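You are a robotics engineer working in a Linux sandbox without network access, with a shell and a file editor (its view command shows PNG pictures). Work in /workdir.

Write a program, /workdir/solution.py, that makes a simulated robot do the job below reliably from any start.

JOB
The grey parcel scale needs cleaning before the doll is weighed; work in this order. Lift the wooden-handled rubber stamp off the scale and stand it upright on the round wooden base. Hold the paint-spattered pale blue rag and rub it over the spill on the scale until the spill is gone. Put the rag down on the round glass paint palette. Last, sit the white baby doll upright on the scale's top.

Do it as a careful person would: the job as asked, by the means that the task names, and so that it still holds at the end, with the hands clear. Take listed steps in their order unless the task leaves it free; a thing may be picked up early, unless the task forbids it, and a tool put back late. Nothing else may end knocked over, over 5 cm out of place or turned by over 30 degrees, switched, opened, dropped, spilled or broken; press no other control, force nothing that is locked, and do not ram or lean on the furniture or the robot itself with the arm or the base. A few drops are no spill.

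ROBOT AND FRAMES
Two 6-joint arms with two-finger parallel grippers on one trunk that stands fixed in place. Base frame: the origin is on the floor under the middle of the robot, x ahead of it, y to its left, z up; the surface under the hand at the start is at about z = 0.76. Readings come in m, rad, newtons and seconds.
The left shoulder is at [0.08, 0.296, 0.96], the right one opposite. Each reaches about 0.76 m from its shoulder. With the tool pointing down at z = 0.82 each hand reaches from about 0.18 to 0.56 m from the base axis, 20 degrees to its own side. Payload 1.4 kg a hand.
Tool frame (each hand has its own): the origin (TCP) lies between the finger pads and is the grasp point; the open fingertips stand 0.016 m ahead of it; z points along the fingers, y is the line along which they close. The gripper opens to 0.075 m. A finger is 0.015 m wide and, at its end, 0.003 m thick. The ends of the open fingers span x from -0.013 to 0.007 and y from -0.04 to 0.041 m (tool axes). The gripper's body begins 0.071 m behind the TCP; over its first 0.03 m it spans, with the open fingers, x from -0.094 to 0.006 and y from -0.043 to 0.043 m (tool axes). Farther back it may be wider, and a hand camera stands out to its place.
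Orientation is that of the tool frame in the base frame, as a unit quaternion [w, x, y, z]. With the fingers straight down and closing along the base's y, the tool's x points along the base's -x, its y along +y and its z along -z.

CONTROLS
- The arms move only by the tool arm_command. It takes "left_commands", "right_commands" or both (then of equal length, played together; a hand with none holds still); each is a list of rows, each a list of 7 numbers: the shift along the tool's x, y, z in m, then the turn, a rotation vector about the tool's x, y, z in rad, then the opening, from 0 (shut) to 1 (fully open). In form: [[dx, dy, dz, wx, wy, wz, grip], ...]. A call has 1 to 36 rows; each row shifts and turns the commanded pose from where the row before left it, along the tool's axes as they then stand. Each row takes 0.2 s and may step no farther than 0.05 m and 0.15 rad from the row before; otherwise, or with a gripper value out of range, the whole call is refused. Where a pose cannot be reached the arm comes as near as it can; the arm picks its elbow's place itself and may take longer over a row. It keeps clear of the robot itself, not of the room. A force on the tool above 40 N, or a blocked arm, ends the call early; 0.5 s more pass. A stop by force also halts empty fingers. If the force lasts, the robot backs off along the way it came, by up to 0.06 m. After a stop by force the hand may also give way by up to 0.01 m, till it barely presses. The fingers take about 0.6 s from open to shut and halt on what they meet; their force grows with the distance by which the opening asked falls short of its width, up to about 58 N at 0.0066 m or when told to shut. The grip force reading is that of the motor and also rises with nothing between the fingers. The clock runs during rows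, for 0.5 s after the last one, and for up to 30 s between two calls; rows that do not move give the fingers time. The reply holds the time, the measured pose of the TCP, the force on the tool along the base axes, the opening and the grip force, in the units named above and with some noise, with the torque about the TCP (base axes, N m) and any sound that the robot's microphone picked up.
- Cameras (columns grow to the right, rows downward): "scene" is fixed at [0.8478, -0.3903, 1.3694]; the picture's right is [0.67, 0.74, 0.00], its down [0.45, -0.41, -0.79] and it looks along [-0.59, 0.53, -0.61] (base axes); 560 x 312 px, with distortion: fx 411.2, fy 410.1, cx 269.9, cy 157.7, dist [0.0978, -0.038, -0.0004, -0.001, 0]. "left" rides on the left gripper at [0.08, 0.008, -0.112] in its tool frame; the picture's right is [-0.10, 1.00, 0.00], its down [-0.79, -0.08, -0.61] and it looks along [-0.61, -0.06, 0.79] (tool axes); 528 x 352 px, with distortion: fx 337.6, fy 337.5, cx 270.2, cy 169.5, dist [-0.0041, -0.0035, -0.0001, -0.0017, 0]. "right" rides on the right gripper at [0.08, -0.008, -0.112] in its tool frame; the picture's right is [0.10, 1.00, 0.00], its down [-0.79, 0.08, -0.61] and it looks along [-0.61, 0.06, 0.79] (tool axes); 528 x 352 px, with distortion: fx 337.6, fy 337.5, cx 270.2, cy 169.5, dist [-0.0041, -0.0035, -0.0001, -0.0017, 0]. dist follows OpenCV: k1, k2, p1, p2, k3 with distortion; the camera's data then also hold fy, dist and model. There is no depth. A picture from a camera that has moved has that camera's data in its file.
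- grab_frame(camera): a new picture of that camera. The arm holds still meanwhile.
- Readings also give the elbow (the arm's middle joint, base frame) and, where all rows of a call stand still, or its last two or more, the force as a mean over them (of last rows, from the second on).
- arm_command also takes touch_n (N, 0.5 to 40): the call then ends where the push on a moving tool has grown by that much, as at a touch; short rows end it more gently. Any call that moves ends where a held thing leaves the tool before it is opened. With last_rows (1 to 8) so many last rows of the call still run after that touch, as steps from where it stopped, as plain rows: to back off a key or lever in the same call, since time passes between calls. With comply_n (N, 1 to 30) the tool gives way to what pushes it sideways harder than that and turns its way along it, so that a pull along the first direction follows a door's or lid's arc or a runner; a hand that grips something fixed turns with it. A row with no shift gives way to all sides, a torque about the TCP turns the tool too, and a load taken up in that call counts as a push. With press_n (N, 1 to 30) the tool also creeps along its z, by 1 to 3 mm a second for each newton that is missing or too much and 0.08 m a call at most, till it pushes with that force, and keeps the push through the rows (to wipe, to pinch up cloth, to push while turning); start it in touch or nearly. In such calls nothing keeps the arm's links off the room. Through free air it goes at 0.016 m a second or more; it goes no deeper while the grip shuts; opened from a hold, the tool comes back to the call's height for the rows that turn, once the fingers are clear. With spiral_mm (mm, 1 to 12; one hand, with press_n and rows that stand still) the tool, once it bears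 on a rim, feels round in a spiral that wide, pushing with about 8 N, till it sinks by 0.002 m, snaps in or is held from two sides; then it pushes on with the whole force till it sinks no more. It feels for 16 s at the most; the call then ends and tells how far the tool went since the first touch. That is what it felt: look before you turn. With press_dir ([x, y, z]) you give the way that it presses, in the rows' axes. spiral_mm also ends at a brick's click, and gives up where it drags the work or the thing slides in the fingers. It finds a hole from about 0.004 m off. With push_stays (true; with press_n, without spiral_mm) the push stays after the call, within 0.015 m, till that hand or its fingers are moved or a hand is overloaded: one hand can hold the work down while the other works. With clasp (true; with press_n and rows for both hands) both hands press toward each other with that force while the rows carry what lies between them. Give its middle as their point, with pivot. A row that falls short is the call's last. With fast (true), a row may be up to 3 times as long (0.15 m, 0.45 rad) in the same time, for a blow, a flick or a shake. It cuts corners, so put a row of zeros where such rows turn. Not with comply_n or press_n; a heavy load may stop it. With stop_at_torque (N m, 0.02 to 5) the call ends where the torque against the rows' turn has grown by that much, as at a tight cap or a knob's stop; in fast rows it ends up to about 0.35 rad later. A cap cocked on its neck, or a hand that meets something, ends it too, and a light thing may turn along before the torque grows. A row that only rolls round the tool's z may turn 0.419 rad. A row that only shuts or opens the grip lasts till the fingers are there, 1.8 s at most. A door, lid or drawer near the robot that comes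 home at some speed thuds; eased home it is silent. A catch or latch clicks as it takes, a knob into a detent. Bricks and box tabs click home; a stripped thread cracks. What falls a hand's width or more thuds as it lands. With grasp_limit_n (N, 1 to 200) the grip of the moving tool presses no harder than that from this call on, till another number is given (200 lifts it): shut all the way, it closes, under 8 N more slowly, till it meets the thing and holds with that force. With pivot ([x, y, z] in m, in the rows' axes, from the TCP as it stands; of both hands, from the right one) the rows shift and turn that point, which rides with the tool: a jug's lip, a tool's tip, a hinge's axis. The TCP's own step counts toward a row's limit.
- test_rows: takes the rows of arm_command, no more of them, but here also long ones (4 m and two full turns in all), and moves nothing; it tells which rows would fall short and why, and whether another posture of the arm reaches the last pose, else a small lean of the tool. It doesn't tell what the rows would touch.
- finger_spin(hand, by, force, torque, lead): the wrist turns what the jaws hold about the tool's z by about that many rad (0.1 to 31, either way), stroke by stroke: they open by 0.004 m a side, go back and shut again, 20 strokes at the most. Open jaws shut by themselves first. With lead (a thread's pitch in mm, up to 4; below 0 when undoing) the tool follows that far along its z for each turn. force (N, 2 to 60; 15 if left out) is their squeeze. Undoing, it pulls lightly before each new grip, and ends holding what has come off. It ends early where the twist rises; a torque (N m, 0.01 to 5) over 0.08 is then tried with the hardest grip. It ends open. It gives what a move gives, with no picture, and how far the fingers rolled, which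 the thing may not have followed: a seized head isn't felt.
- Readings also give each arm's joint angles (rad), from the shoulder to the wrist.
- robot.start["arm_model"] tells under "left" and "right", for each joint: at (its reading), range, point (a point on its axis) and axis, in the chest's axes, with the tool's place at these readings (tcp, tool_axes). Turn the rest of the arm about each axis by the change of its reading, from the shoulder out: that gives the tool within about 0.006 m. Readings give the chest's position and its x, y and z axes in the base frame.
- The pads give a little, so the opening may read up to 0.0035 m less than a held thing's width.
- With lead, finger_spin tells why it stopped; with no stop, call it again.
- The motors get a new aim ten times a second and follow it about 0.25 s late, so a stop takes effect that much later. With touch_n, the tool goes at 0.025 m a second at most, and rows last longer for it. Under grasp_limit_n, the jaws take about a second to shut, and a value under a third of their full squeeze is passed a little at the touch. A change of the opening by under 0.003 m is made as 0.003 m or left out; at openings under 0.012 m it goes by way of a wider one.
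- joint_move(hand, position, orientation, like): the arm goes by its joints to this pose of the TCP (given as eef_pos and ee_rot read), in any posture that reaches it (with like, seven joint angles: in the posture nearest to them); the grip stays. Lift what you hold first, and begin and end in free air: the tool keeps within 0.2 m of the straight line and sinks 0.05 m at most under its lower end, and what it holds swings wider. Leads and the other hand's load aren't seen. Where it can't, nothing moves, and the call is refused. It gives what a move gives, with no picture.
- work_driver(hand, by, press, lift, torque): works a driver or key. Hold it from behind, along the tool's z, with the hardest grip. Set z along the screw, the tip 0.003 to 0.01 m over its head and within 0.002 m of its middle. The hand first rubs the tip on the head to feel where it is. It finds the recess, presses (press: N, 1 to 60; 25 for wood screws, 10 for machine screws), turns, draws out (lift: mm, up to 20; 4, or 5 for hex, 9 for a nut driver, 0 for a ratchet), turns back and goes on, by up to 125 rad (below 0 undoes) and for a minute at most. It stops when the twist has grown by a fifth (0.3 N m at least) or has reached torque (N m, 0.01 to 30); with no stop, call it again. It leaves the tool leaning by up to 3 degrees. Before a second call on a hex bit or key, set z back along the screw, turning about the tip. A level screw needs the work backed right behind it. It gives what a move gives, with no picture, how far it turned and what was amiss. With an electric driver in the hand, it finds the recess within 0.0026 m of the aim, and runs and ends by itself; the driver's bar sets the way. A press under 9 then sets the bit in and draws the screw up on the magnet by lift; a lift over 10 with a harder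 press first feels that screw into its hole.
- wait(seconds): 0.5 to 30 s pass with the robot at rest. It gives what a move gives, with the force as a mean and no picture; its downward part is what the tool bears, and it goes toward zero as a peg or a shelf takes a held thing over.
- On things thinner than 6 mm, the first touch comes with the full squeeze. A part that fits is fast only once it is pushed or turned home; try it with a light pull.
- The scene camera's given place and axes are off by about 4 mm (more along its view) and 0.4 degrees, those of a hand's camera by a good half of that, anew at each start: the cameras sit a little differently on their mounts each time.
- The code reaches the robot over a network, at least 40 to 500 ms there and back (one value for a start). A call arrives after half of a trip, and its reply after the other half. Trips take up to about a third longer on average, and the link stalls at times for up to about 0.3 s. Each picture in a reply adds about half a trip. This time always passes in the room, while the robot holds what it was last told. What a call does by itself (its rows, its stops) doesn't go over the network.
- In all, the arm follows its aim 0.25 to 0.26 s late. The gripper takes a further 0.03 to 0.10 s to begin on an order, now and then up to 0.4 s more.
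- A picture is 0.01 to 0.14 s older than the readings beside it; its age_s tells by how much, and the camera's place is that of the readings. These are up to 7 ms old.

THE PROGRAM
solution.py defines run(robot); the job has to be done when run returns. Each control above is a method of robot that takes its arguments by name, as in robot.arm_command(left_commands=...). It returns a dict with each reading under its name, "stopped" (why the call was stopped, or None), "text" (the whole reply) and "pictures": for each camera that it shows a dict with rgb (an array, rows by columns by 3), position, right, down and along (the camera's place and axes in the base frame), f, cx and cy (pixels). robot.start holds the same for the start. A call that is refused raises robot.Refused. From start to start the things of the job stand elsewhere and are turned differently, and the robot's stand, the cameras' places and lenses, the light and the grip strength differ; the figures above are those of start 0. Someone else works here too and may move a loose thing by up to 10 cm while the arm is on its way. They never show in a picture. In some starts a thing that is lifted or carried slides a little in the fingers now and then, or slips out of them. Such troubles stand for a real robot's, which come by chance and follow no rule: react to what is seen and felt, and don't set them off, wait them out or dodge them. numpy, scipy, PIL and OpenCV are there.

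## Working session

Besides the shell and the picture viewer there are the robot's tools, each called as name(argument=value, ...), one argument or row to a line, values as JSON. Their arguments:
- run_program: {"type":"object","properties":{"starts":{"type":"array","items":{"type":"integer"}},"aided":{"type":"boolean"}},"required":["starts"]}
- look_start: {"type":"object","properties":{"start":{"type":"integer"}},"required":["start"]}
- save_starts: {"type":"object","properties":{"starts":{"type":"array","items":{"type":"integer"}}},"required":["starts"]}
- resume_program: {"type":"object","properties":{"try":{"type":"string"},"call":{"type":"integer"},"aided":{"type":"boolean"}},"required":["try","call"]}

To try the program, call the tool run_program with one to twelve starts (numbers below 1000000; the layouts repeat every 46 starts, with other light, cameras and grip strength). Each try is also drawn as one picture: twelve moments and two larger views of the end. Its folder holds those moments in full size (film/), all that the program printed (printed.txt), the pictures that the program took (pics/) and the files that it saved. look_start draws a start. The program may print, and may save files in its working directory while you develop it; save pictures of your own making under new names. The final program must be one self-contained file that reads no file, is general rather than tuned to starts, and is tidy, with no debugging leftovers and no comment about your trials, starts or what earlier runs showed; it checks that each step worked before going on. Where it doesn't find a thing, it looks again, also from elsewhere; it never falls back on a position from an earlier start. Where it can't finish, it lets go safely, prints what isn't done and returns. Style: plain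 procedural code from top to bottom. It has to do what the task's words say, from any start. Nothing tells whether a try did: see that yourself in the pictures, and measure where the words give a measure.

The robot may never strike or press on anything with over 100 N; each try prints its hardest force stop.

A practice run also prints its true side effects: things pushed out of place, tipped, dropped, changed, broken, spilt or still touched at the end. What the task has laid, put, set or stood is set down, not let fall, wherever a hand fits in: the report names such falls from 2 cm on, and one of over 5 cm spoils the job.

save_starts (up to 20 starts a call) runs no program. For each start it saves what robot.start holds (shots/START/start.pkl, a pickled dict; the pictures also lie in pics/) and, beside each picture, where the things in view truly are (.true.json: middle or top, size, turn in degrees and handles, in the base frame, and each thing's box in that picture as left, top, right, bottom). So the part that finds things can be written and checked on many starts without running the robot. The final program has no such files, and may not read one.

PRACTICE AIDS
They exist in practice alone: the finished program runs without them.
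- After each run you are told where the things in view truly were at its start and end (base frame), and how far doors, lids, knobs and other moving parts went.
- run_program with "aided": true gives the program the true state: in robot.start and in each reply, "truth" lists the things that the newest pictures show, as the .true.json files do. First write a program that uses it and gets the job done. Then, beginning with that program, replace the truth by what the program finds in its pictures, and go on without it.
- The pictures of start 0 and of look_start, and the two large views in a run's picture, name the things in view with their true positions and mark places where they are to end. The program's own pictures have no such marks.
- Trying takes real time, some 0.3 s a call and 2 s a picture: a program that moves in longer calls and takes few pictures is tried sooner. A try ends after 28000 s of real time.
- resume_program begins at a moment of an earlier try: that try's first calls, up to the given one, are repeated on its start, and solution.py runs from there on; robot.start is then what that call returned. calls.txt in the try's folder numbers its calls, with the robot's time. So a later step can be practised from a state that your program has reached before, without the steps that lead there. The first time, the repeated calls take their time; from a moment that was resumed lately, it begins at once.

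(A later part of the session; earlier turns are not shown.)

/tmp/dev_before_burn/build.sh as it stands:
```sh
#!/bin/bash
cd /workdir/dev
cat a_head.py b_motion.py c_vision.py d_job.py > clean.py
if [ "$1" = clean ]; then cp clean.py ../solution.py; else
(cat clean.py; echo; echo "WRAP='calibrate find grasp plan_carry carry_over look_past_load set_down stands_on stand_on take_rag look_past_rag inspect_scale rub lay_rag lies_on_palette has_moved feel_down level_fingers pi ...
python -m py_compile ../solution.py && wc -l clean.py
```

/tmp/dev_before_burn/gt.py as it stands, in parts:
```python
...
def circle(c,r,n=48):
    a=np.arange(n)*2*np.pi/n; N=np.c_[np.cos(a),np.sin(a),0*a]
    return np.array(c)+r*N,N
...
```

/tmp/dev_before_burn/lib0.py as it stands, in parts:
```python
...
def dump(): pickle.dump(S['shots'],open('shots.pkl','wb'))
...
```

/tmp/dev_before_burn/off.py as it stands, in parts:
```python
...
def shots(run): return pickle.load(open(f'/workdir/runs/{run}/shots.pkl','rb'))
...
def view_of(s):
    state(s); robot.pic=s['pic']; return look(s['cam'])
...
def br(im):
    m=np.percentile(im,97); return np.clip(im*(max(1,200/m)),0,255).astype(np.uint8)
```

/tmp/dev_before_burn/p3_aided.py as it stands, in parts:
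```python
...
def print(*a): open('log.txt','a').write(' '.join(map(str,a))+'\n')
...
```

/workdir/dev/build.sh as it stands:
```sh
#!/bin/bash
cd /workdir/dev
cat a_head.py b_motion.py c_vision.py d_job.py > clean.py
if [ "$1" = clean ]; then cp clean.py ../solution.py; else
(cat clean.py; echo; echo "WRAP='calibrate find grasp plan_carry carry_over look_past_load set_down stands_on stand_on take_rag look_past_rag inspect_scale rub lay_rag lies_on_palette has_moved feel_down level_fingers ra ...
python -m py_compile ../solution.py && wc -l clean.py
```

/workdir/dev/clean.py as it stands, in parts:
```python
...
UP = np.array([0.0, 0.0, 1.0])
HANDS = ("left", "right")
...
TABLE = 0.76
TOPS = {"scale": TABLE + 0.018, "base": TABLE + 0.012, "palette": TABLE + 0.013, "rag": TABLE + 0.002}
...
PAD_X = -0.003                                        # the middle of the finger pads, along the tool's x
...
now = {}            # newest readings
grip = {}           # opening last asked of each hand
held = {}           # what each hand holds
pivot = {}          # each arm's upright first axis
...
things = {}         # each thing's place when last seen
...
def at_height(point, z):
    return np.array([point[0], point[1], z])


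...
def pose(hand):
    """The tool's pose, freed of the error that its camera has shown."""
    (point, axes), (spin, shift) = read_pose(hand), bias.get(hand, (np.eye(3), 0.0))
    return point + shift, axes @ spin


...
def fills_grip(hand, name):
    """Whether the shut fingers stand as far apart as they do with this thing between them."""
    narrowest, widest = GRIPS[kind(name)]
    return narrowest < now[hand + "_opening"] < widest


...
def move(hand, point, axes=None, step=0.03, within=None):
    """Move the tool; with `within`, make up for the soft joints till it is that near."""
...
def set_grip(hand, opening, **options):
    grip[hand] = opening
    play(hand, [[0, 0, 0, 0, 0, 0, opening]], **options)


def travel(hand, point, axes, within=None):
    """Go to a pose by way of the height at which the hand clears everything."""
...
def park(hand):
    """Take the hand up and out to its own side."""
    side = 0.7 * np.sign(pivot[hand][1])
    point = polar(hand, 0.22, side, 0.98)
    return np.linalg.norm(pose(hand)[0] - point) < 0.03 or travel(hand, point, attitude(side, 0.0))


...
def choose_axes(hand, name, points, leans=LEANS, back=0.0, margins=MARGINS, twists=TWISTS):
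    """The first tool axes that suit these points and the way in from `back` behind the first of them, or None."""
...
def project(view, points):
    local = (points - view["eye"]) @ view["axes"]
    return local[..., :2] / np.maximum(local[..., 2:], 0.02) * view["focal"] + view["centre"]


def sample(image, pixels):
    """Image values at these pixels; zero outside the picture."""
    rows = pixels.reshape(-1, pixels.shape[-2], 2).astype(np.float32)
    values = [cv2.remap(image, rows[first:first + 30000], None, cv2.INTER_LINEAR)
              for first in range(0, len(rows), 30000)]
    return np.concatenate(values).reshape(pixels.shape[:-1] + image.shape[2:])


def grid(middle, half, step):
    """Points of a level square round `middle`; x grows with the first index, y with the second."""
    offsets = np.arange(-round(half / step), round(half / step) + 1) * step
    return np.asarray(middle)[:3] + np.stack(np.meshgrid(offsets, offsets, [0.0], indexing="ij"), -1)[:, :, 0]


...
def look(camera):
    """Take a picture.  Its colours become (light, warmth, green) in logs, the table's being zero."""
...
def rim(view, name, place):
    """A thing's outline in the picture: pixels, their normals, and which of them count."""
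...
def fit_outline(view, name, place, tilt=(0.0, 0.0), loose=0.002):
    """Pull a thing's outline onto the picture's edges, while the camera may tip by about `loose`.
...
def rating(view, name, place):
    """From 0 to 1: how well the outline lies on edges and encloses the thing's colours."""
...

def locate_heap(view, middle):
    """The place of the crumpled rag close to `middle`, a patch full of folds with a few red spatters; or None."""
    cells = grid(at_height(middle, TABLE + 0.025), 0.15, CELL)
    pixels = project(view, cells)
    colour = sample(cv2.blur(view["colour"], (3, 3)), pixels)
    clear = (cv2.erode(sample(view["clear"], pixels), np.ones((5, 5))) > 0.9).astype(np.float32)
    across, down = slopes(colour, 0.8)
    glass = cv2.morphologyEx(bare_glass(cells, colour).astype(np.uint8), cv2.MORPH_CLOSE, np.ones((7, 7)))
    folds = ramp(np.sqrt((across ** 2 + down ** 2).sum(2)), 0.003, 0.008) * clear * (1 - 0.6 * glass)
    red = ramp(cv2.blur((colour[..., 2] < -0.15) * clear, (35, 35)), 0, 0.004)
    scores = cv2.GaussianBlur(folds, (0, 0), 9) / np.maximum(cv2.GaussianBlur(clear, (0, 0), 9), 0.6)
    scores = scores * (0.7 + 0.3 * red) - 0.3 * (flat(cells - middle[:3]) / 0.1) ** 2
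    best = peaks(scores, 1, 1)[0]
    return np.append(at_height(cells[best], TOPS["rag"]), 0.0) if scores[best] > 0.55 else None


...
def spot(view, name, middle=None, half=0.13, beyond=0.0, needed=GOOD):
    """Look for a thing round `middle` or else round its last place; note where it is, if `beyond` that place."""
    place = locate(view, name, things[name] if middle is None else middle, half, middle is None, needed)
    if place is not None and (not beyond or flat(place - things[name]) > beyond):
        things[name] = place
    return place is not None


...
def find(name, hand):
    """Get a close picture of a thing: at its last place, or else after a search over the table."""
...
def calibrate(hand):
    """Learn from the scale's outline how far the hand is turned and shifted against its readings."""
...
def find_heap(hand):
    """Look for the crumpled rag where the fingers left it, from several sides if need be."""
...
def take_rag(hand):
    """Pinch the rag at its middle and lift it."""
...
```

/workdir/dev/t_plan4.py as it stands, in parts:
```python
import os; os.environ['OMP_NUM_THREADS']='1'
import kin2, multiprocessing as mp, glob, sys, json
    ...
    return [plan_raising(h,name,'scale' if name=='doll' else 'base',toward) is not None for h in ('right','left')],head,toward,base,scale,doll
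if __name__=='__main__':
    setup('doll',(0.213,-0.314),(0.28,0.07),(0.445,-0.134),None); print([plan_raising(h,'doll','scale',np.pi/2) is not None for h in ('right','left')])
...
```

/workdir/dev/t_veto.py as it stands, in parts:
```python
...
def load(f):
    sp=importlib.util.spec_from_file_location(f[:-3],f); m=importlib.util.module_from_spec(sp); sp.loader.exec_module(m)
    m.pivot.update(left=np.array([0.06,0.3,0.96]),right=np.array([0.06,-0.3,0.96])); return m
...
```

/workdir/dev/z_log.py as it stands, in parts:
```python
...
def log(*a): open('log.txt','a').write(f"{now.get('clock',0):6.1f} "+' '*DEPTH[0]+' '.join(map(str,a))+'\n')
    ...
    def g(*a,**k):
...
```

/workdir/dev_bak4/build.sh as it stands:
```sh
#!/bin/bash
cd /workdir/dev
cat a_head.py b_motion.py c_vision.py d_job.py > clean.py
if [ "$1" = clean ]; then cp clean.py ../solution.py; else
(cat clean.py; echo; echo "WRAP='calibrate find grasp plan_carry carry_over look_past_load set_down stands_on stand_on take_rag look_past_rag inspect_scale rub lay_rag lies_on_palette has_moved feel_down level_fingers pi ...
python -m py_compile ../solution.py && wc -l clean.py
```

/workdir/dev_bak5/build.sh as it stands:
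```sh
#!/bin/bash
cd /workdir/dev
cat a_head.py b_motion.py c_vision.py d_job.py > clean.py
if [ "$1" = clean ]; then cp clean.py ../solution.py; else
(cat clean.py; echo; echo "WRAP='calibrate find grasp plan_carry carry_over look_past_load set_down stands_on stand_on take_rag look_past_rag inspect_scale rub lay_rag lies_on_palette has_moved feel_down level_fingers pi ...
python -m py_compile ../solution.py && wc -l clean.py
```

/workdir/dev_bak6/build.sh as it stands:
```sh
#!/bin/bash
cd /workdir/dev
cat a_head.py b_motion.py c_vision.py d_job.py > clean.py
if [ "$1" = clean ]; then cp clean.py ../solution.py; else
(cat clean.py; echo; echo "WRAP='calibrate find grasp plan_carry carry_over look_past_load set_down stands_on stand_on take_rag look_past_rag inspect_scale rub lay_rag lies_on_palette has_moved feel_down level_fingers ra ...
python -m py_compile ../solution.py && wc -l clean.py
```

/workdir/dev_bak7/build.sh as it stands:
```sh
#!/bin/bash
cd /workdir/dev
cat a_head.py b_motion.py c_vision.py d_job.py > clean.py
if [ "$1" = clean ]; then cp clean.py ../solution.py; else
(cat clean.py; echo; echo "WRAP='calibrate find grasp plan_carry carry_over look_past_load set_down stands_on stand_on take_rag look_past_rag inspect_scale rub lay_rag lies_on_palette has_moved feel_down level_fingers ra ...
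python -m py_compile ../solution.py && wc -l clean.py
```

```bash
cd /workdir/dev; cat off.py; cat > t_sag0.py <<'E'
from off import *
import os
out=[]
for d in sorted(glob.glob('/workdir/runs/*/shots.pkl')):
    run=d.split('/')[3]
    if int(run[:3])<24: continue
    try: S=pickle.load(open(d,'rb'))
    except Exception as e: continue
    for i,s in enumerate(S):
        h=s.get('held',{}).get(s['cam'])
        if h in('stamp','doll') and 'look_past_load' in s.get('tag',''):
            out.append((run,i,s))
pickle.dump(out,open('sag.pkl','wb')); print(len(out), sum(bool(s['truth']) for _,_,s in out))
E
python t_sag0.py
```

```text
import pickle,glob,sys,time
from mont import *
exec(open('/workdir/dev/clean.py').read())
pivot.update(left=np.array([0.06,0.3,0.96]),right=np.array([0.06,-0.3,0.96]))
TN=dict(scale='parcel scale',base='display base',palette='glass lid palette',rag='paint rag',stamp='rubber stamp',doll='doll head')
def shots(run): return pickle.load(open(f'/workdir/runs/{run}/shots.pkl','rb'))
class Fake:
    def grab_frame(s,camera): return {'pictures':{camera:s.pic}}
robot=Fake()
def state(s):
    for d,k in ((now,'r'),(bias,'bias'),(held,'held'),(things,'things')): d.clear(); d.update(s[k])
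    for h in bias:
        if np.ndim(bias[h][1])==0: bias[h]=(bias[h][0],bias[h][1]*UP)
    crumpled.clear(); crumpled.update(set(s.get('handled',s.get('crumpled',())))&{'rag'})
    tints.clear(); tints.update({k:list(v) for k,v in s['tints'].items()})
def view_of(s):
    state(s); robot.pic=s['pic']; return look(s['cam'])
def true(s,name):
    for t in s['truth']:
        if t['name']==TN[name] and 'top' not in t: return np.array(t['handles'][0] if name in BALLS else t['centre'])
def br(im):
    m=np.percentile(im,97); return np.clip(im*(max(1,200/m)),0,255).astype(np.uint8)
220 173
```

```bash
cd /workdir/dev; cat > t_sag.py <<'E'
import os; os.environ['OMP_NUM_THREADS']='1'
from off import *
import multiprocessing as mp
cv2.setNumThreads(1)
D=pickle.load(open('sag.pkl','rb'))
def job(k):
    run,i,s=D[k]; name=s['held'][s['cam']]
    v=view_of(dict(s,held={})); p,ax=pose(s['cam']); t=time.time()
    fits=[fit_outline(v,name,np.append(p+ax[:,0]*PAD_X-d*UP,0))[0] for d in np.arange(-0.006,0.031,0.006)]
    R=[rating(v,name,f) for f in fits]; b=int(np.argmax(R)); f=fits[b]
    other=max([r for r,g in zip(R,fits) if np.linalg.norm(g[:3]-f[:3])>0.006],default=0)
    im=br(s['pic']['rgb'])[:,:,::-1].copy(); px=rim(v,name,f)[0]
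    for q in px: cv2.circle(im,tuple(int(a) for a in q),1,(0,255,0),-1)
    return run,i,name,f[:3]-p,(f[:3]-p)@ax,R[b],other,s['r'][s['cam']+'_opening'],time.time()-t,im
if __name__=='__main__':
    with mp.Pool(2) as P: res=P.map(job,range(len(D)))
    pickle.dump(res,open('sagres.pkl','wb'))
    for name in('stamp','doll'):
        r=[x for x in res if x[2]==name]; dz=np.array([x[3][2] for x in r])*1e3
        print(name,len(r),'dz pct',np.percentile(dz,[0,2,10,50,90,100]).round(1),'rating',np.percentile([x[5] for x in r],[0,5,50]).round(2),'t',np.mean([x[8] for x in r]).round(2))
        for x in sorted(r,key=lambda x:x[3][2])[:8]+sorted(r,key=lambda x:x[5])[:4]: print('  ',x[0],x[1],(x[3]*1e3).round(),(x[4]*1e3).round(),round(x[5],2),round(x[6],2),x[7])
    sel=[x for n in('stamp','doll') for x in sorted([x for x in res if x[2]==n],key=lambda x:x[3][2])[:6]]
    t=[cv2.putText(cv2.resize(x[9][:300,100:440],(226,200)),f'{x[0][:3]} {x[0][9:]} {x[3][2]*1e3:.0f}',(3,14),0,0.5,(0,255,255),2) for x in sel]
    cv2.imwrite('m1.png',np.vstack([np.hstack(t[:6]),np.hstack(t[6:])]))
E
python t_sag.py
```

```text
stamp 118 dz pct [-16.4 -10.   -5.6   1.4   7.2   7.6] rating [0.25 0.45 0.79] t 0.54
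   046_start3032 13 [ 19.  19. -16.] [-9. -6. 30.] 0.45 0.34 0.0304
   029_start2772 11 [ 10.  13. -10.] [-5.  4. 18.] 0.52 0.46 0.0296
   066_start2 10 [ 89.  61. -10.] [-68.   6.  85.] 0.38 0.37 0.0296
   045_start3129 12 [ 16.   8. -10.] [-9.  2. 18.] 0.58 0.57 0.0298
   029_start2761 12 [  8.   3. -10.] [-2.  1. 13.] 0.55 0.29 0.0298
   029_start2776 11 [ 6.  3. -9.] [-0.  2. 12.] 0.56 0.52 0.0294
   027_start2450 12 [12.  9. -9.] [-7. -0. 16.] 0.46 0.39 0.03
   026_start2439 16 [ 9.  1. -9.] [-2. -1. 13.] 0.61 0.31 0.0298
   025_start2393 40 [19.  5. -5.] [-14.  -1.  15.] 0.25 0.17 0.0293
   066_start12 12 [ 7.  2. -3.] [-4. -2.  6.] 0.37 0.28 0.0304
   066_start2 10 [ 89.  61. -10.] [-68.   6.  85.] 0.38 0.37 0.0296
   029_start2769 11 [41. 27. -1.] [-33.   1.  36.] 0.43 0.37 0.0302
doll 102 dz pct [-30.  -21.5 -10.7   1.8   6.9   8.7] rating [0.26 0.38 0.65] t 0.65
   033_start2822 34 [ 10.   9. -30.] [ 3. -2. 33.] 0.33 0.27 0.0544
   046_start3104 34 [ 12.  14. -22.] [-11.  -0.  27.] 0.52 0.5 0.0548
   057_start6028 55 [ 15.  18. -22.] [-6.  3. 31.] 0.38 0.33 0.0535
   050_start3005 80 [ 17.  20. -21.] [-10.   0.  32.] 0.39 0.31 0.0549
   051_start3005 72 [ 16.  19. -21.] [-9.  0. 32.] 0.46 0.38 0.0549
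   024_start2348 79 [ 12.  12. -20.] [-3.  1. 26.] 0.52 0.44 0.0547
   046_start3136 32 [  8.   4. -12.] [-6. -2. 14.] 0.5 0.48 0.0543
   033_start2813 34 [ 25.  17. -11.] [-21.   0.  25.] 0.44 0.39 0.0541
   045_start3129 36 [ 15.  20. -10.] [-17.   0.  21.] 0.26 0.25 0.0538
   029_start2776 33 [ 6. 10.  3.] [-12.   1.   3.] 0.31 0.31 0.0544
   033_start2822 34 [ 10.   9. -30.] [ 3. -2. 33.] 0.33 0.27 0.0544
   026_start2439 42 [ 18.  25. -11.] [-21.   1.  24.] 0.35 0.32 0.0534
```

View /workdir/dev/m1.png

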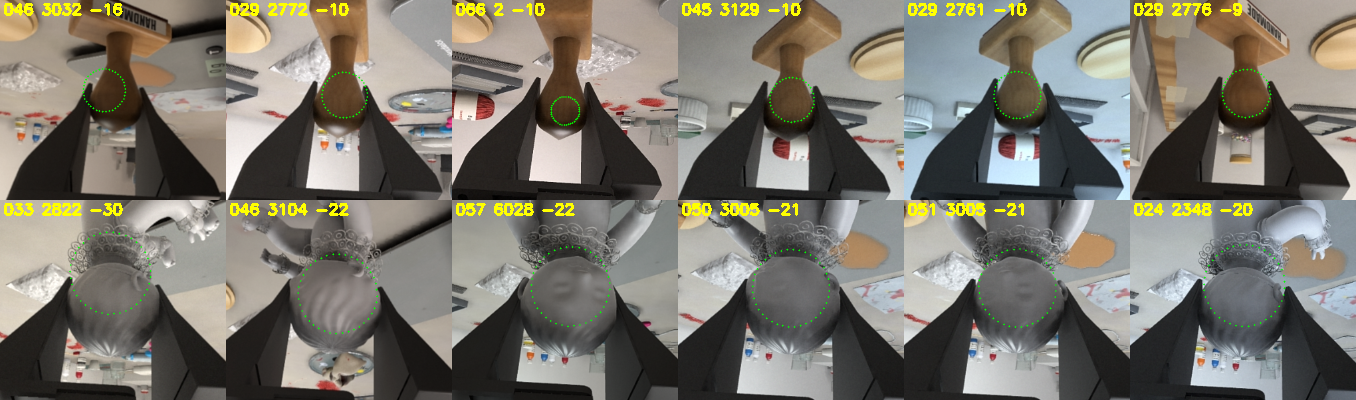

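```bash
cd /workdir/dev; cat > t_sag2.py <<'E'
import glob,re,numpy as np
# true height of the thing against the tool's, at the grasp and over the target (aided logs)
for name,key in(('stamp','rubber stamp'),('doll','baby doll')):
    out=[]
    for f in sorted(glob.glob('/workdir/runs/*/log.txt')):
        if int(f.split('/')[3][:3])<14: continue
        g=None; cur=None
        for l in open(f):
            m=re.search(r'> grasp \w+ (\w+)',l)
            if m: cur=m.group(1); g=None
            m=re.search(r'< (grasp|carry_over) True tcp (\[.*?\]) op (\S+).*'+key+r':(\[.*?\]) tilt (\d+)',l)
            if m and cur==name:
                d=np.array(eval(m.group(4)))-eval(m.group(2))
                if m.group(1)=='grasp': g=d,float(m.group(3))
                elif g is not None: out.append((round(1e3*(d-g[0])[2]),f.split('/')[3],g[1],float(m.group(3)),int(m.group(5)),round(eval(m.group(4))[2]-0.778-(0.035 if name=='doll' else 0.039),3)))
    out.sort(); print(name,len(out),np.percentile([o[0] for o in out],[0,5,25,50,75,100]),'clearance',np.percentile([o[5] for o in out],[0,5,50,100])); [print('  ',o) for o in out[:8]]
E
python t_sag2.py
```

```text
stamp 91 [-1.  0.  2.  3.  4.  8.] clearance [0.012  0.0155 0.025  0.047 ]
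   (-1, '024_start2348', 0.03, 0.03, 0, 0.027)
   (-1, '026_start2449', 0.0297, 0.0297, 0, 0.033)
   (-1, '065_start14', 0.0302, 0.0302, 1, 0.026)
   (-1, '065_start30', 0.0297, 0.0297, 1, 0.031)
   (0, '028_start2447', 0.0303, 0.0303, 0, 0.018)
   (0, '045_start3016', 0.0292, 0.0292, 1, 0.024)
   (1, '024_start2353', 0.0302, 0.0302, 1, 0.022)
   (1, '025_start2398', 0.0295, 0.0295, 1, 0.032)
doll 54 [-17.    -6.35  -5.    -3.5   -2.     1.  ] clearance [0.01  0.016 0.024 0.034]
   (-17, '033_start121', 0.0547, 0.0547, 9, 0.01)
   (-7, '045_start3129', 0.0538, 0.0538, 1, 0.02)
   (-7, '049_start3146', 0.0548, 0.0548, 2, 0.024)
   (-6, '029_start2761', 0.0538, 0.0538, 2, 0.025)
   (-6, '029_start2772', 0.0536, 0.0536, 1, 0.028)
   (-6, '029_start2778', 0.0541, 0.0541, 1, 0.023)
   (-6, '033_start2824', 0.0545, 0.0545, 1, 0.025)
   (-6, '055_start5001', 0.0528, 0.0528, 2, 0.021)
```

```bash
cd /workdir/dev; cat > t_ragoff.py <<'E'
import glob,pickle,numpy as np,sys
out=[]
for d in sorted(glob.glob('/workdir/runs/*/shots.pkl')):
    run=d.split('/')[3]
    if not int(sys.argv[1])<=int(run[:3])<=int(sys.argv[2]): continue
    S=[s for s in pickle.load(open(d,'rb')) if 'lies_on_palette' in s.get('tag','') and s['truth']]
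    if not S: continue
    T={t['name']:t for t in S[0]['truth'] if 'top' not in t}
    out.append((run,*(1e3*(np.array(T['paint rag']['centre'])-T['glass lid palette']['centre'])[:2]).round()))
A=np.array([o[1:] for o in out]); r=np.hypot(*A.T)
print(len(A),'mean',A.mean(0).round(1),'sd',A.std(0).round(1),'dist pct',np.percentile(r,[50,75,90,100]).round())
print([out[i] for i in np.argsort(-r)[:10]])
E
python t_ragoff.py 24 68
```

```text
57 mean [-7.7  4.7] sd [36.1 18. ] dist pct [ 17.  23.  30. 274.]
[('027_start2443', np.float64(-265.0), np.float64(71.0)), ('026_start2449', np.float64(40.0), np.float64(-31.0)), ('029_start2769', np.float64(-2.0), np.float64(45.0)), ('057_start6010', np.float64(0.0), np.float64(-38.0)), ('045_start3103', np.float64(-8.0), np.float64(31.0)), ('057_start5001', np.float64(-22.0), np.float64(23.0)), ('057_start4069', np.float64(13.0), np.float64(25.0)), ('029_start2761', np.float64(-25.0), np.float64(12.0)), ('033_start75', np.float64(-12.0), np.float64(-25.0)), ('033_start2824', np.float64(-22.0), np.float64(-15.0))]
```

```bash
cd /workdir/dev; cat > f_rel.py <<'E'

def off():
    return (1e3*(np.array(LAST['paint rag',False]['centre'])-LAST['glass lid palette',False]['centre'])).round()
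def job(r):
    global robot
    robot=r; now.update(r.start); k0=int(abs(r.start['pictures']['scene']['position'][0])*1e4)
    for hand in HANDS:
        grip[hand]=1.0; pivot[hand]=at_height(robot.start["arm_model"][hand]["point"][0], now["chest position"][2])
    for hand in HANDS: park(hand)
    view=look('scene')
    for name in ('scale','base','palette','rag'): spot(view,name,np.array([0.42,0.05,TABLE]),0.42)
    hand='left'; calibrate(hand); find('palette',hand); palette=things['palette'][:3]
    axes=choose_axes(hand,"rag",[palette+0.03*UP,palette+0.15*UP])
    for k in range(10):
        if not take_rag(hand): log('NOTAKE'); break
        o=(1.0,0.35)[(k+k0)%2]
        travel(hand,palette+0.14*UP,axes,within=0.005); move(hand,palette+0.035*UP,axes,step=0.015,within=0.005); a=off()
        held.pop(hand,None); set_grip(hand,o); b=off(); p,ax=pose(hand); move(hand,p-0.07*ax[:,2]+0.005*UP,step=0.02)
        things['rag']=np.append(palette,0.0); find_heap(hand); c=off()
        log('REL',o,a,b,c,'est',(1e3*(things['rag'][:2]-palette[:2])).round(),'pal',LAST['glass lid palette',False]['centre'])
    park(hand)
_run=job
E
./build.sh f_rel.py
```

```text
1249 clean.py
```

run_program(
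  starts=[8013,8033,7024,7000],
  aided=true,
)

```text
start 8013: the program ran to its end; ended at 92 s after 90 calls; force stops 0; side effects: none; picture: runs/069_start8013/film.png
truly, at the start (base frame, m): rubber stamp middle [0.504, 0.086, 0.817], turned -64.0 degrees; display base top [0.644, -0.08, 0.771], turned -72.0 degrees; paint rag middle [0.403, 0.308, 0.761], its own corners [[0.293, 0.401, 0.761], [0.308, 0.204, 0.761], [0.506, 0.218, 0.761], [0.491, 0.415, 0.761]], 100% lying open; glass lid palette middle [0.653, 0.289, 0.768], turned 15.0 degrees; baby doll middle [0.304, -0.191, 0.795], turned 98.0 degrees; parcel scale pan top [0.448, 0.07, 0.778], turned -90.0 degrees; doll head middle [0.302, -0.191, 0.86], turned to -0.0 degrees (shut 0.0, open 90.0); doll right arm middle [0.281, -0.159, 0.805], turned to -0.0 degrees (shut 0.0, open 60.0); parcel scale tare button middle [0.344, 0.015, 0.779], slid to -0.0 (shut 0.0, open 0.002); doll right leg middle [0.27, -0.17, 0.771], turned to 0.0 degrees (shut 0.0, open 80.0); doll left arm middle [0.29, -0.228, 0.805], turned to -0.0 degrees (shut 0.0, open 60.0); parcel scale middle [0.43, 0.07, 0.769], turned -90.0 degrees; doll left leg middle [0.277, -0.22, 0.771], turned to -0.0 degrees (shut 0.0, open 80.0); silicone finger cap middle [0.598, 0.457, 0.767], turned 161.0 degrees; display base middle [0.644, -0.08, 0.766], turned -72.0 degrees; silicone finger cap middle [0.65, 0.473, 0.767], turned -137.0 degrees
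truly, at the end (base frame, m): rubber stamp middle [0.504, 0.086, 0.817], turned -64.0 degrees; display base top [0.644, -0.08, 0.771], turned -72.0 degrees; paint rag middle [0.666, 0.293, 0.786], its own corners [[0.642, 0.324, 0.778], [0.64, 0.274, 0.779], [0.741, 0.269, 0.765], [0.75, 0.304, 0.763]], 39% lying open; glass lid palette middle [0.653, 0.289, 0.768], turned 15.0 degrees; baby doll middle [0.304, -0.191, 0.795], turned 98.0 degrees; parcel scale pan top [0.448, 0.07, 0.778], turned -90.0 degrees; doll left arm middle [0.29, -0.228, 0.805], turned to -0.0 degrees (shut 0.0, open 60.0); doll head middle [0.302, -0.191, 0.86], turned to -0.0 degrees (shut 0.0, open 90.0); doll left leg middle [0.277, -0.22, 0.771], turned to -0.0 degrees (shut 0.0, open 80.0); doll right arm middle [0.281, -0.159, 0.805], turned to -0.0 degrees (shut 0.0, open 60.0); doll right leg middle [0.27, -0.17, 0.771], turned to 0.0 degrees (shut 0.0, open 80.0); silicone finger cap middle [0.598, 0.457, 0.767], turned 161.0 degrees
truly, parts that move: doll head turns from 0 (shut) to 90 (open) degrees: -0 at the start, -0 to -0 on the way, -0 at the end; doll right arm turns from 0 (shut) to 60 (open) degrees: -0 at the start, -0 to -0 on the way, -0 at the end; parcel scale tare button slides from 0 (shut) to 2 (open) mm: -0 at the start, -0 to -0 on the way, -0 at the end; doll right leg turns from 0 (shut) to 80 (open) degrees: 0 at the start, 0 to 0 on the way, 0 at the end; doll left arm turns from 0 (shut) to 60 (open) degrees: -0 at the start, -0 to -0 on the way, -0 at the end; doll left leg turns from 0 (shut) to 80 (open) degrees: -0 at the start, -0 to -0 on the way, -0 at the end; glue gun trigger turns from 0 (shut) to 17 (open) degrees: -0 at the start, -0 to -0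 on the way, -0 at the end

start 8033: the program ran to its end; ended at 83 s after 90 calls; force stops 0; side effects: none; picture: runs/069_start8033/film.png
truly, at the start (base frame, m): rubber stamp middle [0.35, 0.156, 0.817], turned 78.0 degrees; display base top [0.489, -0.112, 0.771], turned 79.0 degrees; paint rag middle [0.253, 0.408, 0.761], its own corners [[0.143, 0.501, 0.761], [0.158, 0.304, 0.761], [0.356, 0.318, 0.761], [0.341, 0.515, 0.761]], 100% lying open; glass lid palette middle [0.451, 0.383, 0.768], turned -85.0 degrees; baby doll middle [0.317, 0.0, 0.795], turned 82.0 degrees; parcel scale pan top [0.298, 0.17, 0.778], turned -90.0 degrees; doll head middle [0.315, 0.0, 0.86], turned to 0.0 degrees (shut 0.0, open 90.0); doll left arm middle [0.294, -0.032, 0.805], turned to -0.0 degrees (shut 0.0, open 60.0); doll right arm middle [0.304, 0.037, 0.805], turned to -0.0 degrees (shut 0.0, open 60.0); doll left leg middle [0.283, -0.021, 0.771], turned to 0.0 degrees (shut 0.0, open 80.0); doll right leg middle [0.29, 0.03, 0.771], turned to 0.0 degrees (shut 0.0, open 80.0); parcel scale tare button middle [0.194, 0.115, 0.779], slid to -0.0 (shut 0.0, open 0.002); parcel scale middle [0.28, 0.17, 0.769], turned -90.0 degrees; silicone finger cap middle [0.448, 0.557, 0.767], turned 161.0 degrees; display base middle [0.489, -0.112, 0.766], turned 79.0 degrees; moss bag middle [0.529, 0.14, 0.77]
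truly, at the end (base frame, m): rubber stamp middle [0.35, 0.156, 0.817], turned 78.0 degrees; display base top [0.489, -0.112, 0.771], turned 79.0 degrees; paint rag middle [0.449, 0.391, 0.786], its own corners [[0.438, 0.42, 0.778], [0.366, 0.334, 0.761], [0.506, 0.365, 0.772], [0.542, 0.411, 0.761]], 32% lying open; glass lid palette middle [0.451, 0.383, 0.768], turned -85.0 degrees; baby doll middle [0.317, 0.0, 0.795], turned 82.0 degrees; parcel scale middle [0.28, 0.17, 0.769], turned -90.0 degrees; parcel scale tare button middle [0.194, 0.115, 0.779], slid to -0.0 (shut 0.0, open 0.002); doll left arm middle [0.294, -0.032, 0.805], turned to -0.0 degrees (shut 0.0, open 60.0)
truly, parts that move: doll head turns from 0 (shut) to 90 (open) degrees: 0 at the start, 0 to 0 on the way, 0 at the end; doll left arm turns from 0 (shut) to 60 (open) degrees: -0 at the start, -0 to -0 on the way, -0 at the end; doll right arm turns from 0 (shut) to 60 (open) degrees: -0 at the start, -0 to -0 on the way, -0 at the end; doll left leg turns from 0 (shut) to 80 (open) degrees: 0 at the start, 0 to 0 on the way, 0 at the end; doll right leg turns from 0 (shut) to 80 (open) degrees: 0 at the start, 0 to 0 on the way, 0 at the end; parcel scale tare button slides from 0 (shut) to 2 (open) mm: -0 at the start, -0 to -0 on the way, -0 at the end; glue gun trigger turns from 0 (shut) to 17 (open) degrees: -0 at the start, -0 to -0 on the way, -0 at the end

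start 7024: the program ran to its end; ended at 89 s after 84 calls; force stops 0; side effects: none; picture: runs/069_start7024/film.png
truly, at the start (base frame, m): rubber stamp middle [0.336, 0.119, 0.817], turned -158.0 degrees; display base top [0.528, -0.129, 0.771], turned -176.0 degrees; paint rag middle [0.253, 0.358, 0.761], its own corners [[0.143, 0.451, 0.761], [0.158, 0.254, 0.761], [0.356, 0.268, 0.761], [0.341, 0.465, 0.761]], 100% lying open; glass lid palette middle [0.481, 0.348, 0.768], turned -87.0 degrees; baby doll middle [0.269, -0.058, 0.795], turned 172.0 degrees; parcel scale pan top [0.298, 0.12, 0.778], turned -90.0 degrees; doll head middle [0.269, -0.06, 0.86], turned to 0.0 degrees (shut 0.0, open 90.0); doll right arm middle [0.232, -0.071, 0.805], turned to -0.0 degrees (shut 0.0, open 60.0); doll left arm middle [0.301, -0.081, 0.805], turned to -0.0 degrees (shut 0.0, open 60.0); doll right leg middle [0.239, -0.085, 0.771], turned to -0.0 degrees (shut 0.0, open 80.0); doll left leg middle [0.29, -0.092, 0.771], turned to -0.0 degrees (shut 0.0, open 80.0); parcel scale middle [0.28, 0.12, 0.769], turned -90.0 degrees; moss bag middle [0.529, 0.09, 0.77]; display base middle [0.528, -0.129, 0.766], turned -176.0 degrees; silicone finger cap middle [0.448, 0.507, 0.767], turned 161.0 degrees; glue trimming middle [0.602, 0.188, 0.761], its own corners [[0.588, 0.2, 0.761], [0.603, 0.182, 0.761], [0.614, 0.18, 0.761], [0.616, 0.187, 0.761]], 100% lying open
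truly, at the end (base frame, m): rubber stamp middle [0.336, 0.119, 0.817], turned -158.0 degrees; display base top [0.528, -0.129, 0.771], turned -176.0 degrees; paint rag middle [0.475, 0.349, 0.785], its own corners [[0.404, 0.348, 0.769], [0.403, 0.283, 0.764], [0.54, 0.368, 0.772], [0.527, 0.428, 0.764]], 34% lying open; glass lid palette middle [0.481, 0.348, 0.768], turned -87.0 degrees; baby doll middle [0.269, -0.058, 0.795], turned 172.0 degrees; parcel scale pan top [0.298, 0.12, 0.778], turned -90.0 degrees; silicone finger cap middle [0.448, 0.507, 0.767], turned 161.0 degrees; silicone finger cap middle [0.5, 0.523, 0.767], turned -137.0 degrees; parcel scale middle [0.28, 0.12, 0.769], turned -90.0 degrees; silicone finger cap middle [0.53, 0.601, 0.767], turned -161.0 degrees; doll head middle [0.269, -0.06, 0.86], turned to 0.0 degrees (shut 0.0, open 90.0); doll left arm middle [0.301, -0.081, 0.805], turned to -0.0 degrees (shut 0.0, open 60.0); doll right arm middle [0.232, -0.071, 0.805], turned to -0.0 degrees (shut 0.0, open 60.0); doll left leg middle [0.29, -0.092, 0.771], turned to -0.0 degrees (shut 0.0, open 80.0); doll right leg middle [0.239, -0.085, 0.771], turned to -0.0 degrees (shut 0.0, open 80.0); glue gun trigger middle [0.563, 0.649, 0.777], turned to -0.0 degrees (shut 0.0, open 17.0)
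truly, parts that move: doll head turns from 0 (shut) to 90 (open) degrees: 0 at the start, 0 to 0 on the way, 0 at the end; doll right arm turns from 0 (shut) to 60 (open) degrees: -0 at the start, -0 to -0 on the way, -0 at the end; doll left arm turns from 0 (shut) to 60 (open) degrees: -0 at the start, -0 to -0 on the way, -0 at the end; doll right leg turns from 0 (shut) to 80 (open) degrees: -0 at the start, -0 to -0 on the way, -0 at the end; doll left leg turns from 0 (shut) to 80 (open) degrees: -0 at the start, -0 to -0 on the way, -0 at the end; glue gun trigger turns from 0 (shut) to 17 (open) degrees: -0 at the start, -0 to -0 on the way, -0 at the end; parcel scale tare button slides from 0 (shut) to 2 (open) mm: -0 at the start, -0 to -0 on the way, -0 at the end; glue gun stand turns from 70 (shut) to 0 (open) degrees: 0 at the start, 0 to 0 on the way, 0 at the end

start 7000: the program ran to its end; ended at 93 s after 86 calls; force stops 0; side effects: none; picture: runs/069_start7000/film.png
truly, at the start (base frame, m): rubber stamp middle [0.416, 0.079, 0.817], turned 15.0 degrees; display base top [0.459, -0.21, 0.771], turned 145.0 degrees; paint rag middle [0.303, 0.308, 0.761], its own corners [[0.193, 0.401, 0.761], [0.208, 0.204, 0.761], [0.406, 0.218, 0.761], [0.391, 0.415, 0.761]], 100% lying open; glass lid palette middle [0.543, 0.276, 0.768], turned 172.0 degrees; baby doll middle [0.25, -0.112, 0.795], turned 6.0 degrees; parcel scale pan top [0.348, 0.07, 0.778], turned -90.0 degrees; doll head middle [0.25, -0.11, 0.86], turned to 0.0 degrees (shut 0.0, open 90.0); doll right arm middle [0.283, -0.09, 0.805], turned to -0.0 degrees (shut 0.0, open 60.0); parcel scale tare button middle [0.244, 0.015, 0.779], slid to -0.0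 (shut 0.0, open 0.002); doll right leg middle [0.272, -0.078, 0.771], turned to 0.0 degrees (shut 0.0, open 80.0); doll left leg middle [0.221, -0.084, 0.771], turned to 0.0 degrees (shut 0.0, open 80.0); parcel scale middle [0.33, 0.07, 0.769], turned -90.0 degrees; display base middle [0.459, -0.21, 0.766], turned 145.0 degrees; silicone finger cap middle [0.498, 0.458, 0.767], turned 161.0 degrees; moss bag middle [0.579, 0.04, 0.77]; silicone finger cap middle [0.55, 0.473, 0.767], turned -137.0 degrees
truly, at the end (base frame, m): rubber stamp middle [0.416, 0.079, 0.817], turned 15.0 degrees; display base top [0.459, -0.21, 0.771], turned 145.0 degrees; paint rag middle [0.541, 0.311, 0.784], its own corners [[0.462, 0.331, 0.761], [0.463, 0.26, 0.769], [0.605, 0.276, 0.772], [0.636, 0.32, 0.766]], 32% lying open; glass lid palette middle [0.543, 0.276, 0.768], turned 172.0 degrees; baby doll middle [0.25, -0.112, 0.795], turned 6.0 degrees; parcel scale pan top [0.348, 0.07, 0.778], turned -90.0 degrees; silicone finger cap middle [0.498, 0.458, 0.767], turned 161.0 degrees; doll head middle [0.25, -0.11, 0.86], turned to 0.0 degrees (shut 0.0, open 90.0); silicone finger cap middle [0.55, 0.473, 0.767], turned -137.0 degrees; doll left arm middle [0.214, -0.097, 0.805], turned to -0.0 degrees (shut 0.0, open 60.0); display base middle [0.459, -0.21, 0.766], turned 145.0 degrees; doll right arm middle [0.283, -0.09, 0.805], turned to -0.0 degrees (shut 0.0, open 60.0); doll left leg middle [0.221, -0.084, 0.771], turned to 0.0 degrees (shut 0.0, open 80.0); parcel scale middle [0.33, 0.07, 0.769], turned -90.0 degrees; silicone finger cap middle [0.58, 0.551, 0.767], turned -161.0 degrees; doll right leg middle [0.272, -0.078, 0.771], turned to 0.0 degrees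 (shut 0.0, open 80.0)
truly, parts that move: doll head turns from 0 (shut) to 90 (open) degrees: 0 at the start, 0 to 0 on the way, 0 at the end; doll right arm turns from 0 (shut) to 60 (open) degrees: -0 at the start, -0 to -0 on the way, -0 at the end; parcel scale tare button slides from 0 (shut) to 2 (open) mm: -0 at the start, -0 to -0 on the way, -0 at the end; doll right leg turns from 0 (shut) to 80 (open) degrees: 0 at the start, 0 to 0 on the way, 0 at the end; doll left leg turns from 0 (shut) to 80 (open) degrees: 0 at the start, 0 to 0 on the way, 0 at the end; doll left arm turns from 0 (shut) to 60 (open) degrees: -0 at the start, -0 to -0 on the way, -0 at the end; glue gun trigger turns from 0 (shut) to 17 (open) degrees: -0 at the start, -0 to -0 on the way, -0 at the end; glue gun stand turns from 70 (shut) to 0 (open) degrees: 0 at the start, 0 to 0 on the way, 0 at the end
```

```bash
cd /workdir/runs; grep -hE "REL|NOTAKE" 069_*/log.txt | cut -c8-150 | sort -s -k2,2
```

```text
NOTAKE
NOTAKE
NOTAKE
NOTAKE
REL 0.35 [-1.  5. 17.] [ 0.  2. 16.] [-6.  1. 17.] est [0. 0.] pal [0.481, 0.348, 0.768]
REL 0.35 [17.  7. 18.] [18.  6. 18.] [13.  4. 18.] est [0. 0.] pal [0.653, 0.289, 0.768]
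REL 0.35 [ 1.  9. 16.] [ 1.  8. 16.] [-2.  8. 18.] est [0. 0.] pal [0.451, 0.383, 0.768]
REL 1.0 [ 5.  9. 16.] [ 1. 34. 15.] [-2. 35. 16.] est [0. 0.] pal [0.543, 0.276, 0.768]
```

```bash
cd /workdir/runs; awk '$1>48' 069_start7000/log.txt | cut -c1-200 | head -50; cd ../dev; cat > t_h3.py <<'E'
from off import *
for run in ('069_start7000','069_start8013','069_start7024','069_start8033'):
    S=shots(run)
    for i,s in enumerate(S):
        if s['crumpled'] and not s['held'] and s['cam']=='left' and 'rag' in s['things'] and i<14:
            v=view_of(s); print(run,i,s['tag'],locate_heap(v,things['rag']),things['rag'].round(3))
E
python t_h3.py
```

```text
  53.4 REL 1.0 [ 5.  9. 16.] [ 1. 34. 15.] [-2. 35. 16.] est [0. 0.] pal [0.543, 0.276, 0.768]
  53.4 > take_rag left
  58.9  > find rag left
  60.1   MISS rag #14 left  r [0] other None shift None err None 0.1s
  61.4   MISS rag #15 left  r [0] other None shift None err None 0.1s
  63.0   MISS rag #16 left  r [0] other None shift None err None 0.1s
  64.5   MISS rag #17 left  r [0] other None shift None err None 0.1s
  66.0   MISS rag #18 left  r [0] other None shift None err None 0.1s
  67.8   MISS rag #19 left  r [0] other None shift None err None 0.1s
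  69.5   MISS rag #20 left  r [0] other 0.17 shift None err None 0.2s
  72.1   MISS rag #21 left  r [0] other None shift None err None 0.1s
  74.6   MISS rag #22 left  r [0] other 0.14 shift None err None 0.2s
  76.7   MISS rag #23 left  r [0] other 0.0 shift None err None 0.2s
  79.3   MISS rag #24 left  r [0] other 0.02 shift None err None 0.2s
  82.6   MISS rag #25 left  r [0] other 0.09 shift None err None 0.2s
  85.3   MISS rag #26 left  r [0] other 0.08 shift None err None 0.2s
  87.1   MISS rag #27 left  r [0] other 0.11 shift None err None 0.2s
  88.7   MISS rag #28 left  r [0] other 0.05 shift None err None 0.2s
  88.7  < find None 
  88.7 < take_rag False tcp [0.263, -0.013, 0.977] op 0.0745 0.0 Fz -4.4
  88.7 NOTAKE
  93.1 END
069_start7000 6  None [0.538 0.29  0.773 0.   ]
069_start7000 7  None [0.538 0.29  0.773 0.   ]
069_start7000 8  None [0.538 0.29  0.773 0.   ]
069_start7000 9  None [0.538 0.29  0.773 0.   ]
069_start7000 10 take_rag None [0.538 0.29  0.773 0.   ]
069_start7000 11 take_rag None [0.538 0.29  0.773 0.   ]
069_start7000 12 take_rag None [0.538 0.29  0.773 0.   ]
069_start7000 13 take_rag None [0.538 0.29  0.773 0.   ]
069_start8013 6  None [0.649 0.291 0.773 0.   ]
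069_start8013 7  None [0.649 0.291 0.773 0.   ]
069_start8013 8  None [0.649 0.291 0.773 0.   ]
069_start8013 9  None [0.649 0.291 0.773 0.   ]
069_start8013 10 take_rag None [0.649 0.291 0.773 0.   ]
069_start8013 11 take_rag None [0.649 0.291 0.773 0.   ]
069_start8013 12 take_rag None [0.649 0.291 0.773 0.   ]
069_start8013 13 take_rag None [0.649 0.291 0.773 0.   ]
069_start7024 6  None [0.491 0.345 0.773 0.   ]
069_start7024 7  None [0.491 0.345 0.773 0.   ]
069_start7024 8  None [0.491 0.345 0.773 0.   ]
069_start7024 9  None [0.491 0.345 0.773 0.   ]
069_start7024 10 take_rag None [0.491 0.345 0.773 0.   ]
069_start7024 11 take_rag None [0.491 0.345 0.773 0.   ]
069_start7024 12 take_rag None [0.491 0.345 0.773 0.   ]
069_start7024 13 take_rag None [0.491 0.345 0.773 0.   ]
069_start8033 6  None [0.44  0.38  0.773 0.   ]
069_start8033 7  None [0.44  0.38  0.773 0.   ]
069_start8033 8  None [0.44  0.38  0.773 0.   ]
069_start8033 9  None [0.44  0.38  0.773 0.   ]
069_start8033 10 take_rag None [0.44  0.38  0.773 0.   ]
069_start8033 11 take_rag None [0.44  0.38  0.773 0.   ]
069_start8033 12 take_rag None [0.44  0.38  0.773 0.   ]
069_start8033 13 take_rag None [0.44  0.38  0.773 0.   ]
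```

```bash
cd /workdir/dev; cat > t_h4.py <<'E'
from off import *
out=[]
for d in sorted(glob.glob('/workdir/runs/*/shots.pkl')):
    run=d.split('/')[3]
    if int(run[:3])<24: continue
    S=pickle.load(open(d,'rb'))
    if run.startswith('069'):
        out+=[(run,i,'clean',S[i]) for i in (6,7,8)]; continue
    first=True
    for i,s in enumerate(S):
        if s['cam']!='left' or 'palette' not in s['things'] or 'tints' not in s: continue
        if 'lies_on_palette' in s.get('tag',''): out.append((run,i,'laid',s))
    for i,s in enumerate(S[:12]):
        if s['cam']=='left' and 'left' in s['bias'] and 'palette' in s['things'] and s.get('tag')=='find' and 'right' not in s['bias']: out.append((run,i,'empty',s)); break
pickle.dump(out,open('pal3.pkl','wb'))
import collections; print(collections.Counter(o[2] for o in out))
E
python t_h4.py; cat > t_h5.py <<'E'
from off import *
import inspect
src=open('clean.py').read(); i=src.index('def locate_heap'); j=src.index('\ndef ',i+5)
exec(src[i:j].replace('return np.append(at_height(cells[best], TOPS["rag"]), 0.0) if scores[best] > 0.55 else None','return scores[best],cells[best],colour'))
D=pickle.load(open('pal3.pkl','rb')); R=[]
for run,i,k,s in D:
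    v=view_of(s); sc,c,col=locate_heap(v,things['palette']); cells=grid(at_height(things['palette'],0.78),0.11,0.0013)
    R.append((k,round(float(sc),2),run,i,sample(br(s['pic']['rgb']),project(v,cells))[::-1,::-1,::-1].copy()))
t=[]
for k,rev in(('laid',1),('clean',1),('empty',-1)):
    r=sorted([x for x in R if x[0]==k],key=lambda x:rev*x[1]); print(k,len(r),[x[1] for x in r[:14]],np.median([x[1] for x in r]))
    t.append(np.hstack([cv2.putText(x[4],f'{x[2][:3]} {x[2][9:]} {x[1]}',(3,14),0,0.45,(0,255,255),1) for x in r[:7]]))
cv2.imwrite('m1.png',np.vstack(t))
E
python t_h5.py
```

```text
Counter({'empty': 132, 'laid': 82, 'clean': 12})
laid 82 [0.48, 0.53, 0.76, 0.8, 0.81, 0.82, 0.82, 0.82, 0.82, 0.83, 0.83, 0.83, 0.83, 0.83] 0.88
clean 12 [0.4, 0.4, 0.4, 0.4, 0.4, 0.4, 0.41, 0.41, 0.42, 0.42, 0.48, 0.51] 0.405
empty 132 [0.56, 0.55, 0.54, 0.54, 0.54, 0.54, 0.54, 0.54, 0.54, 0.54, 0.54, 0.54, 0.54, 0.53] 0.5
```

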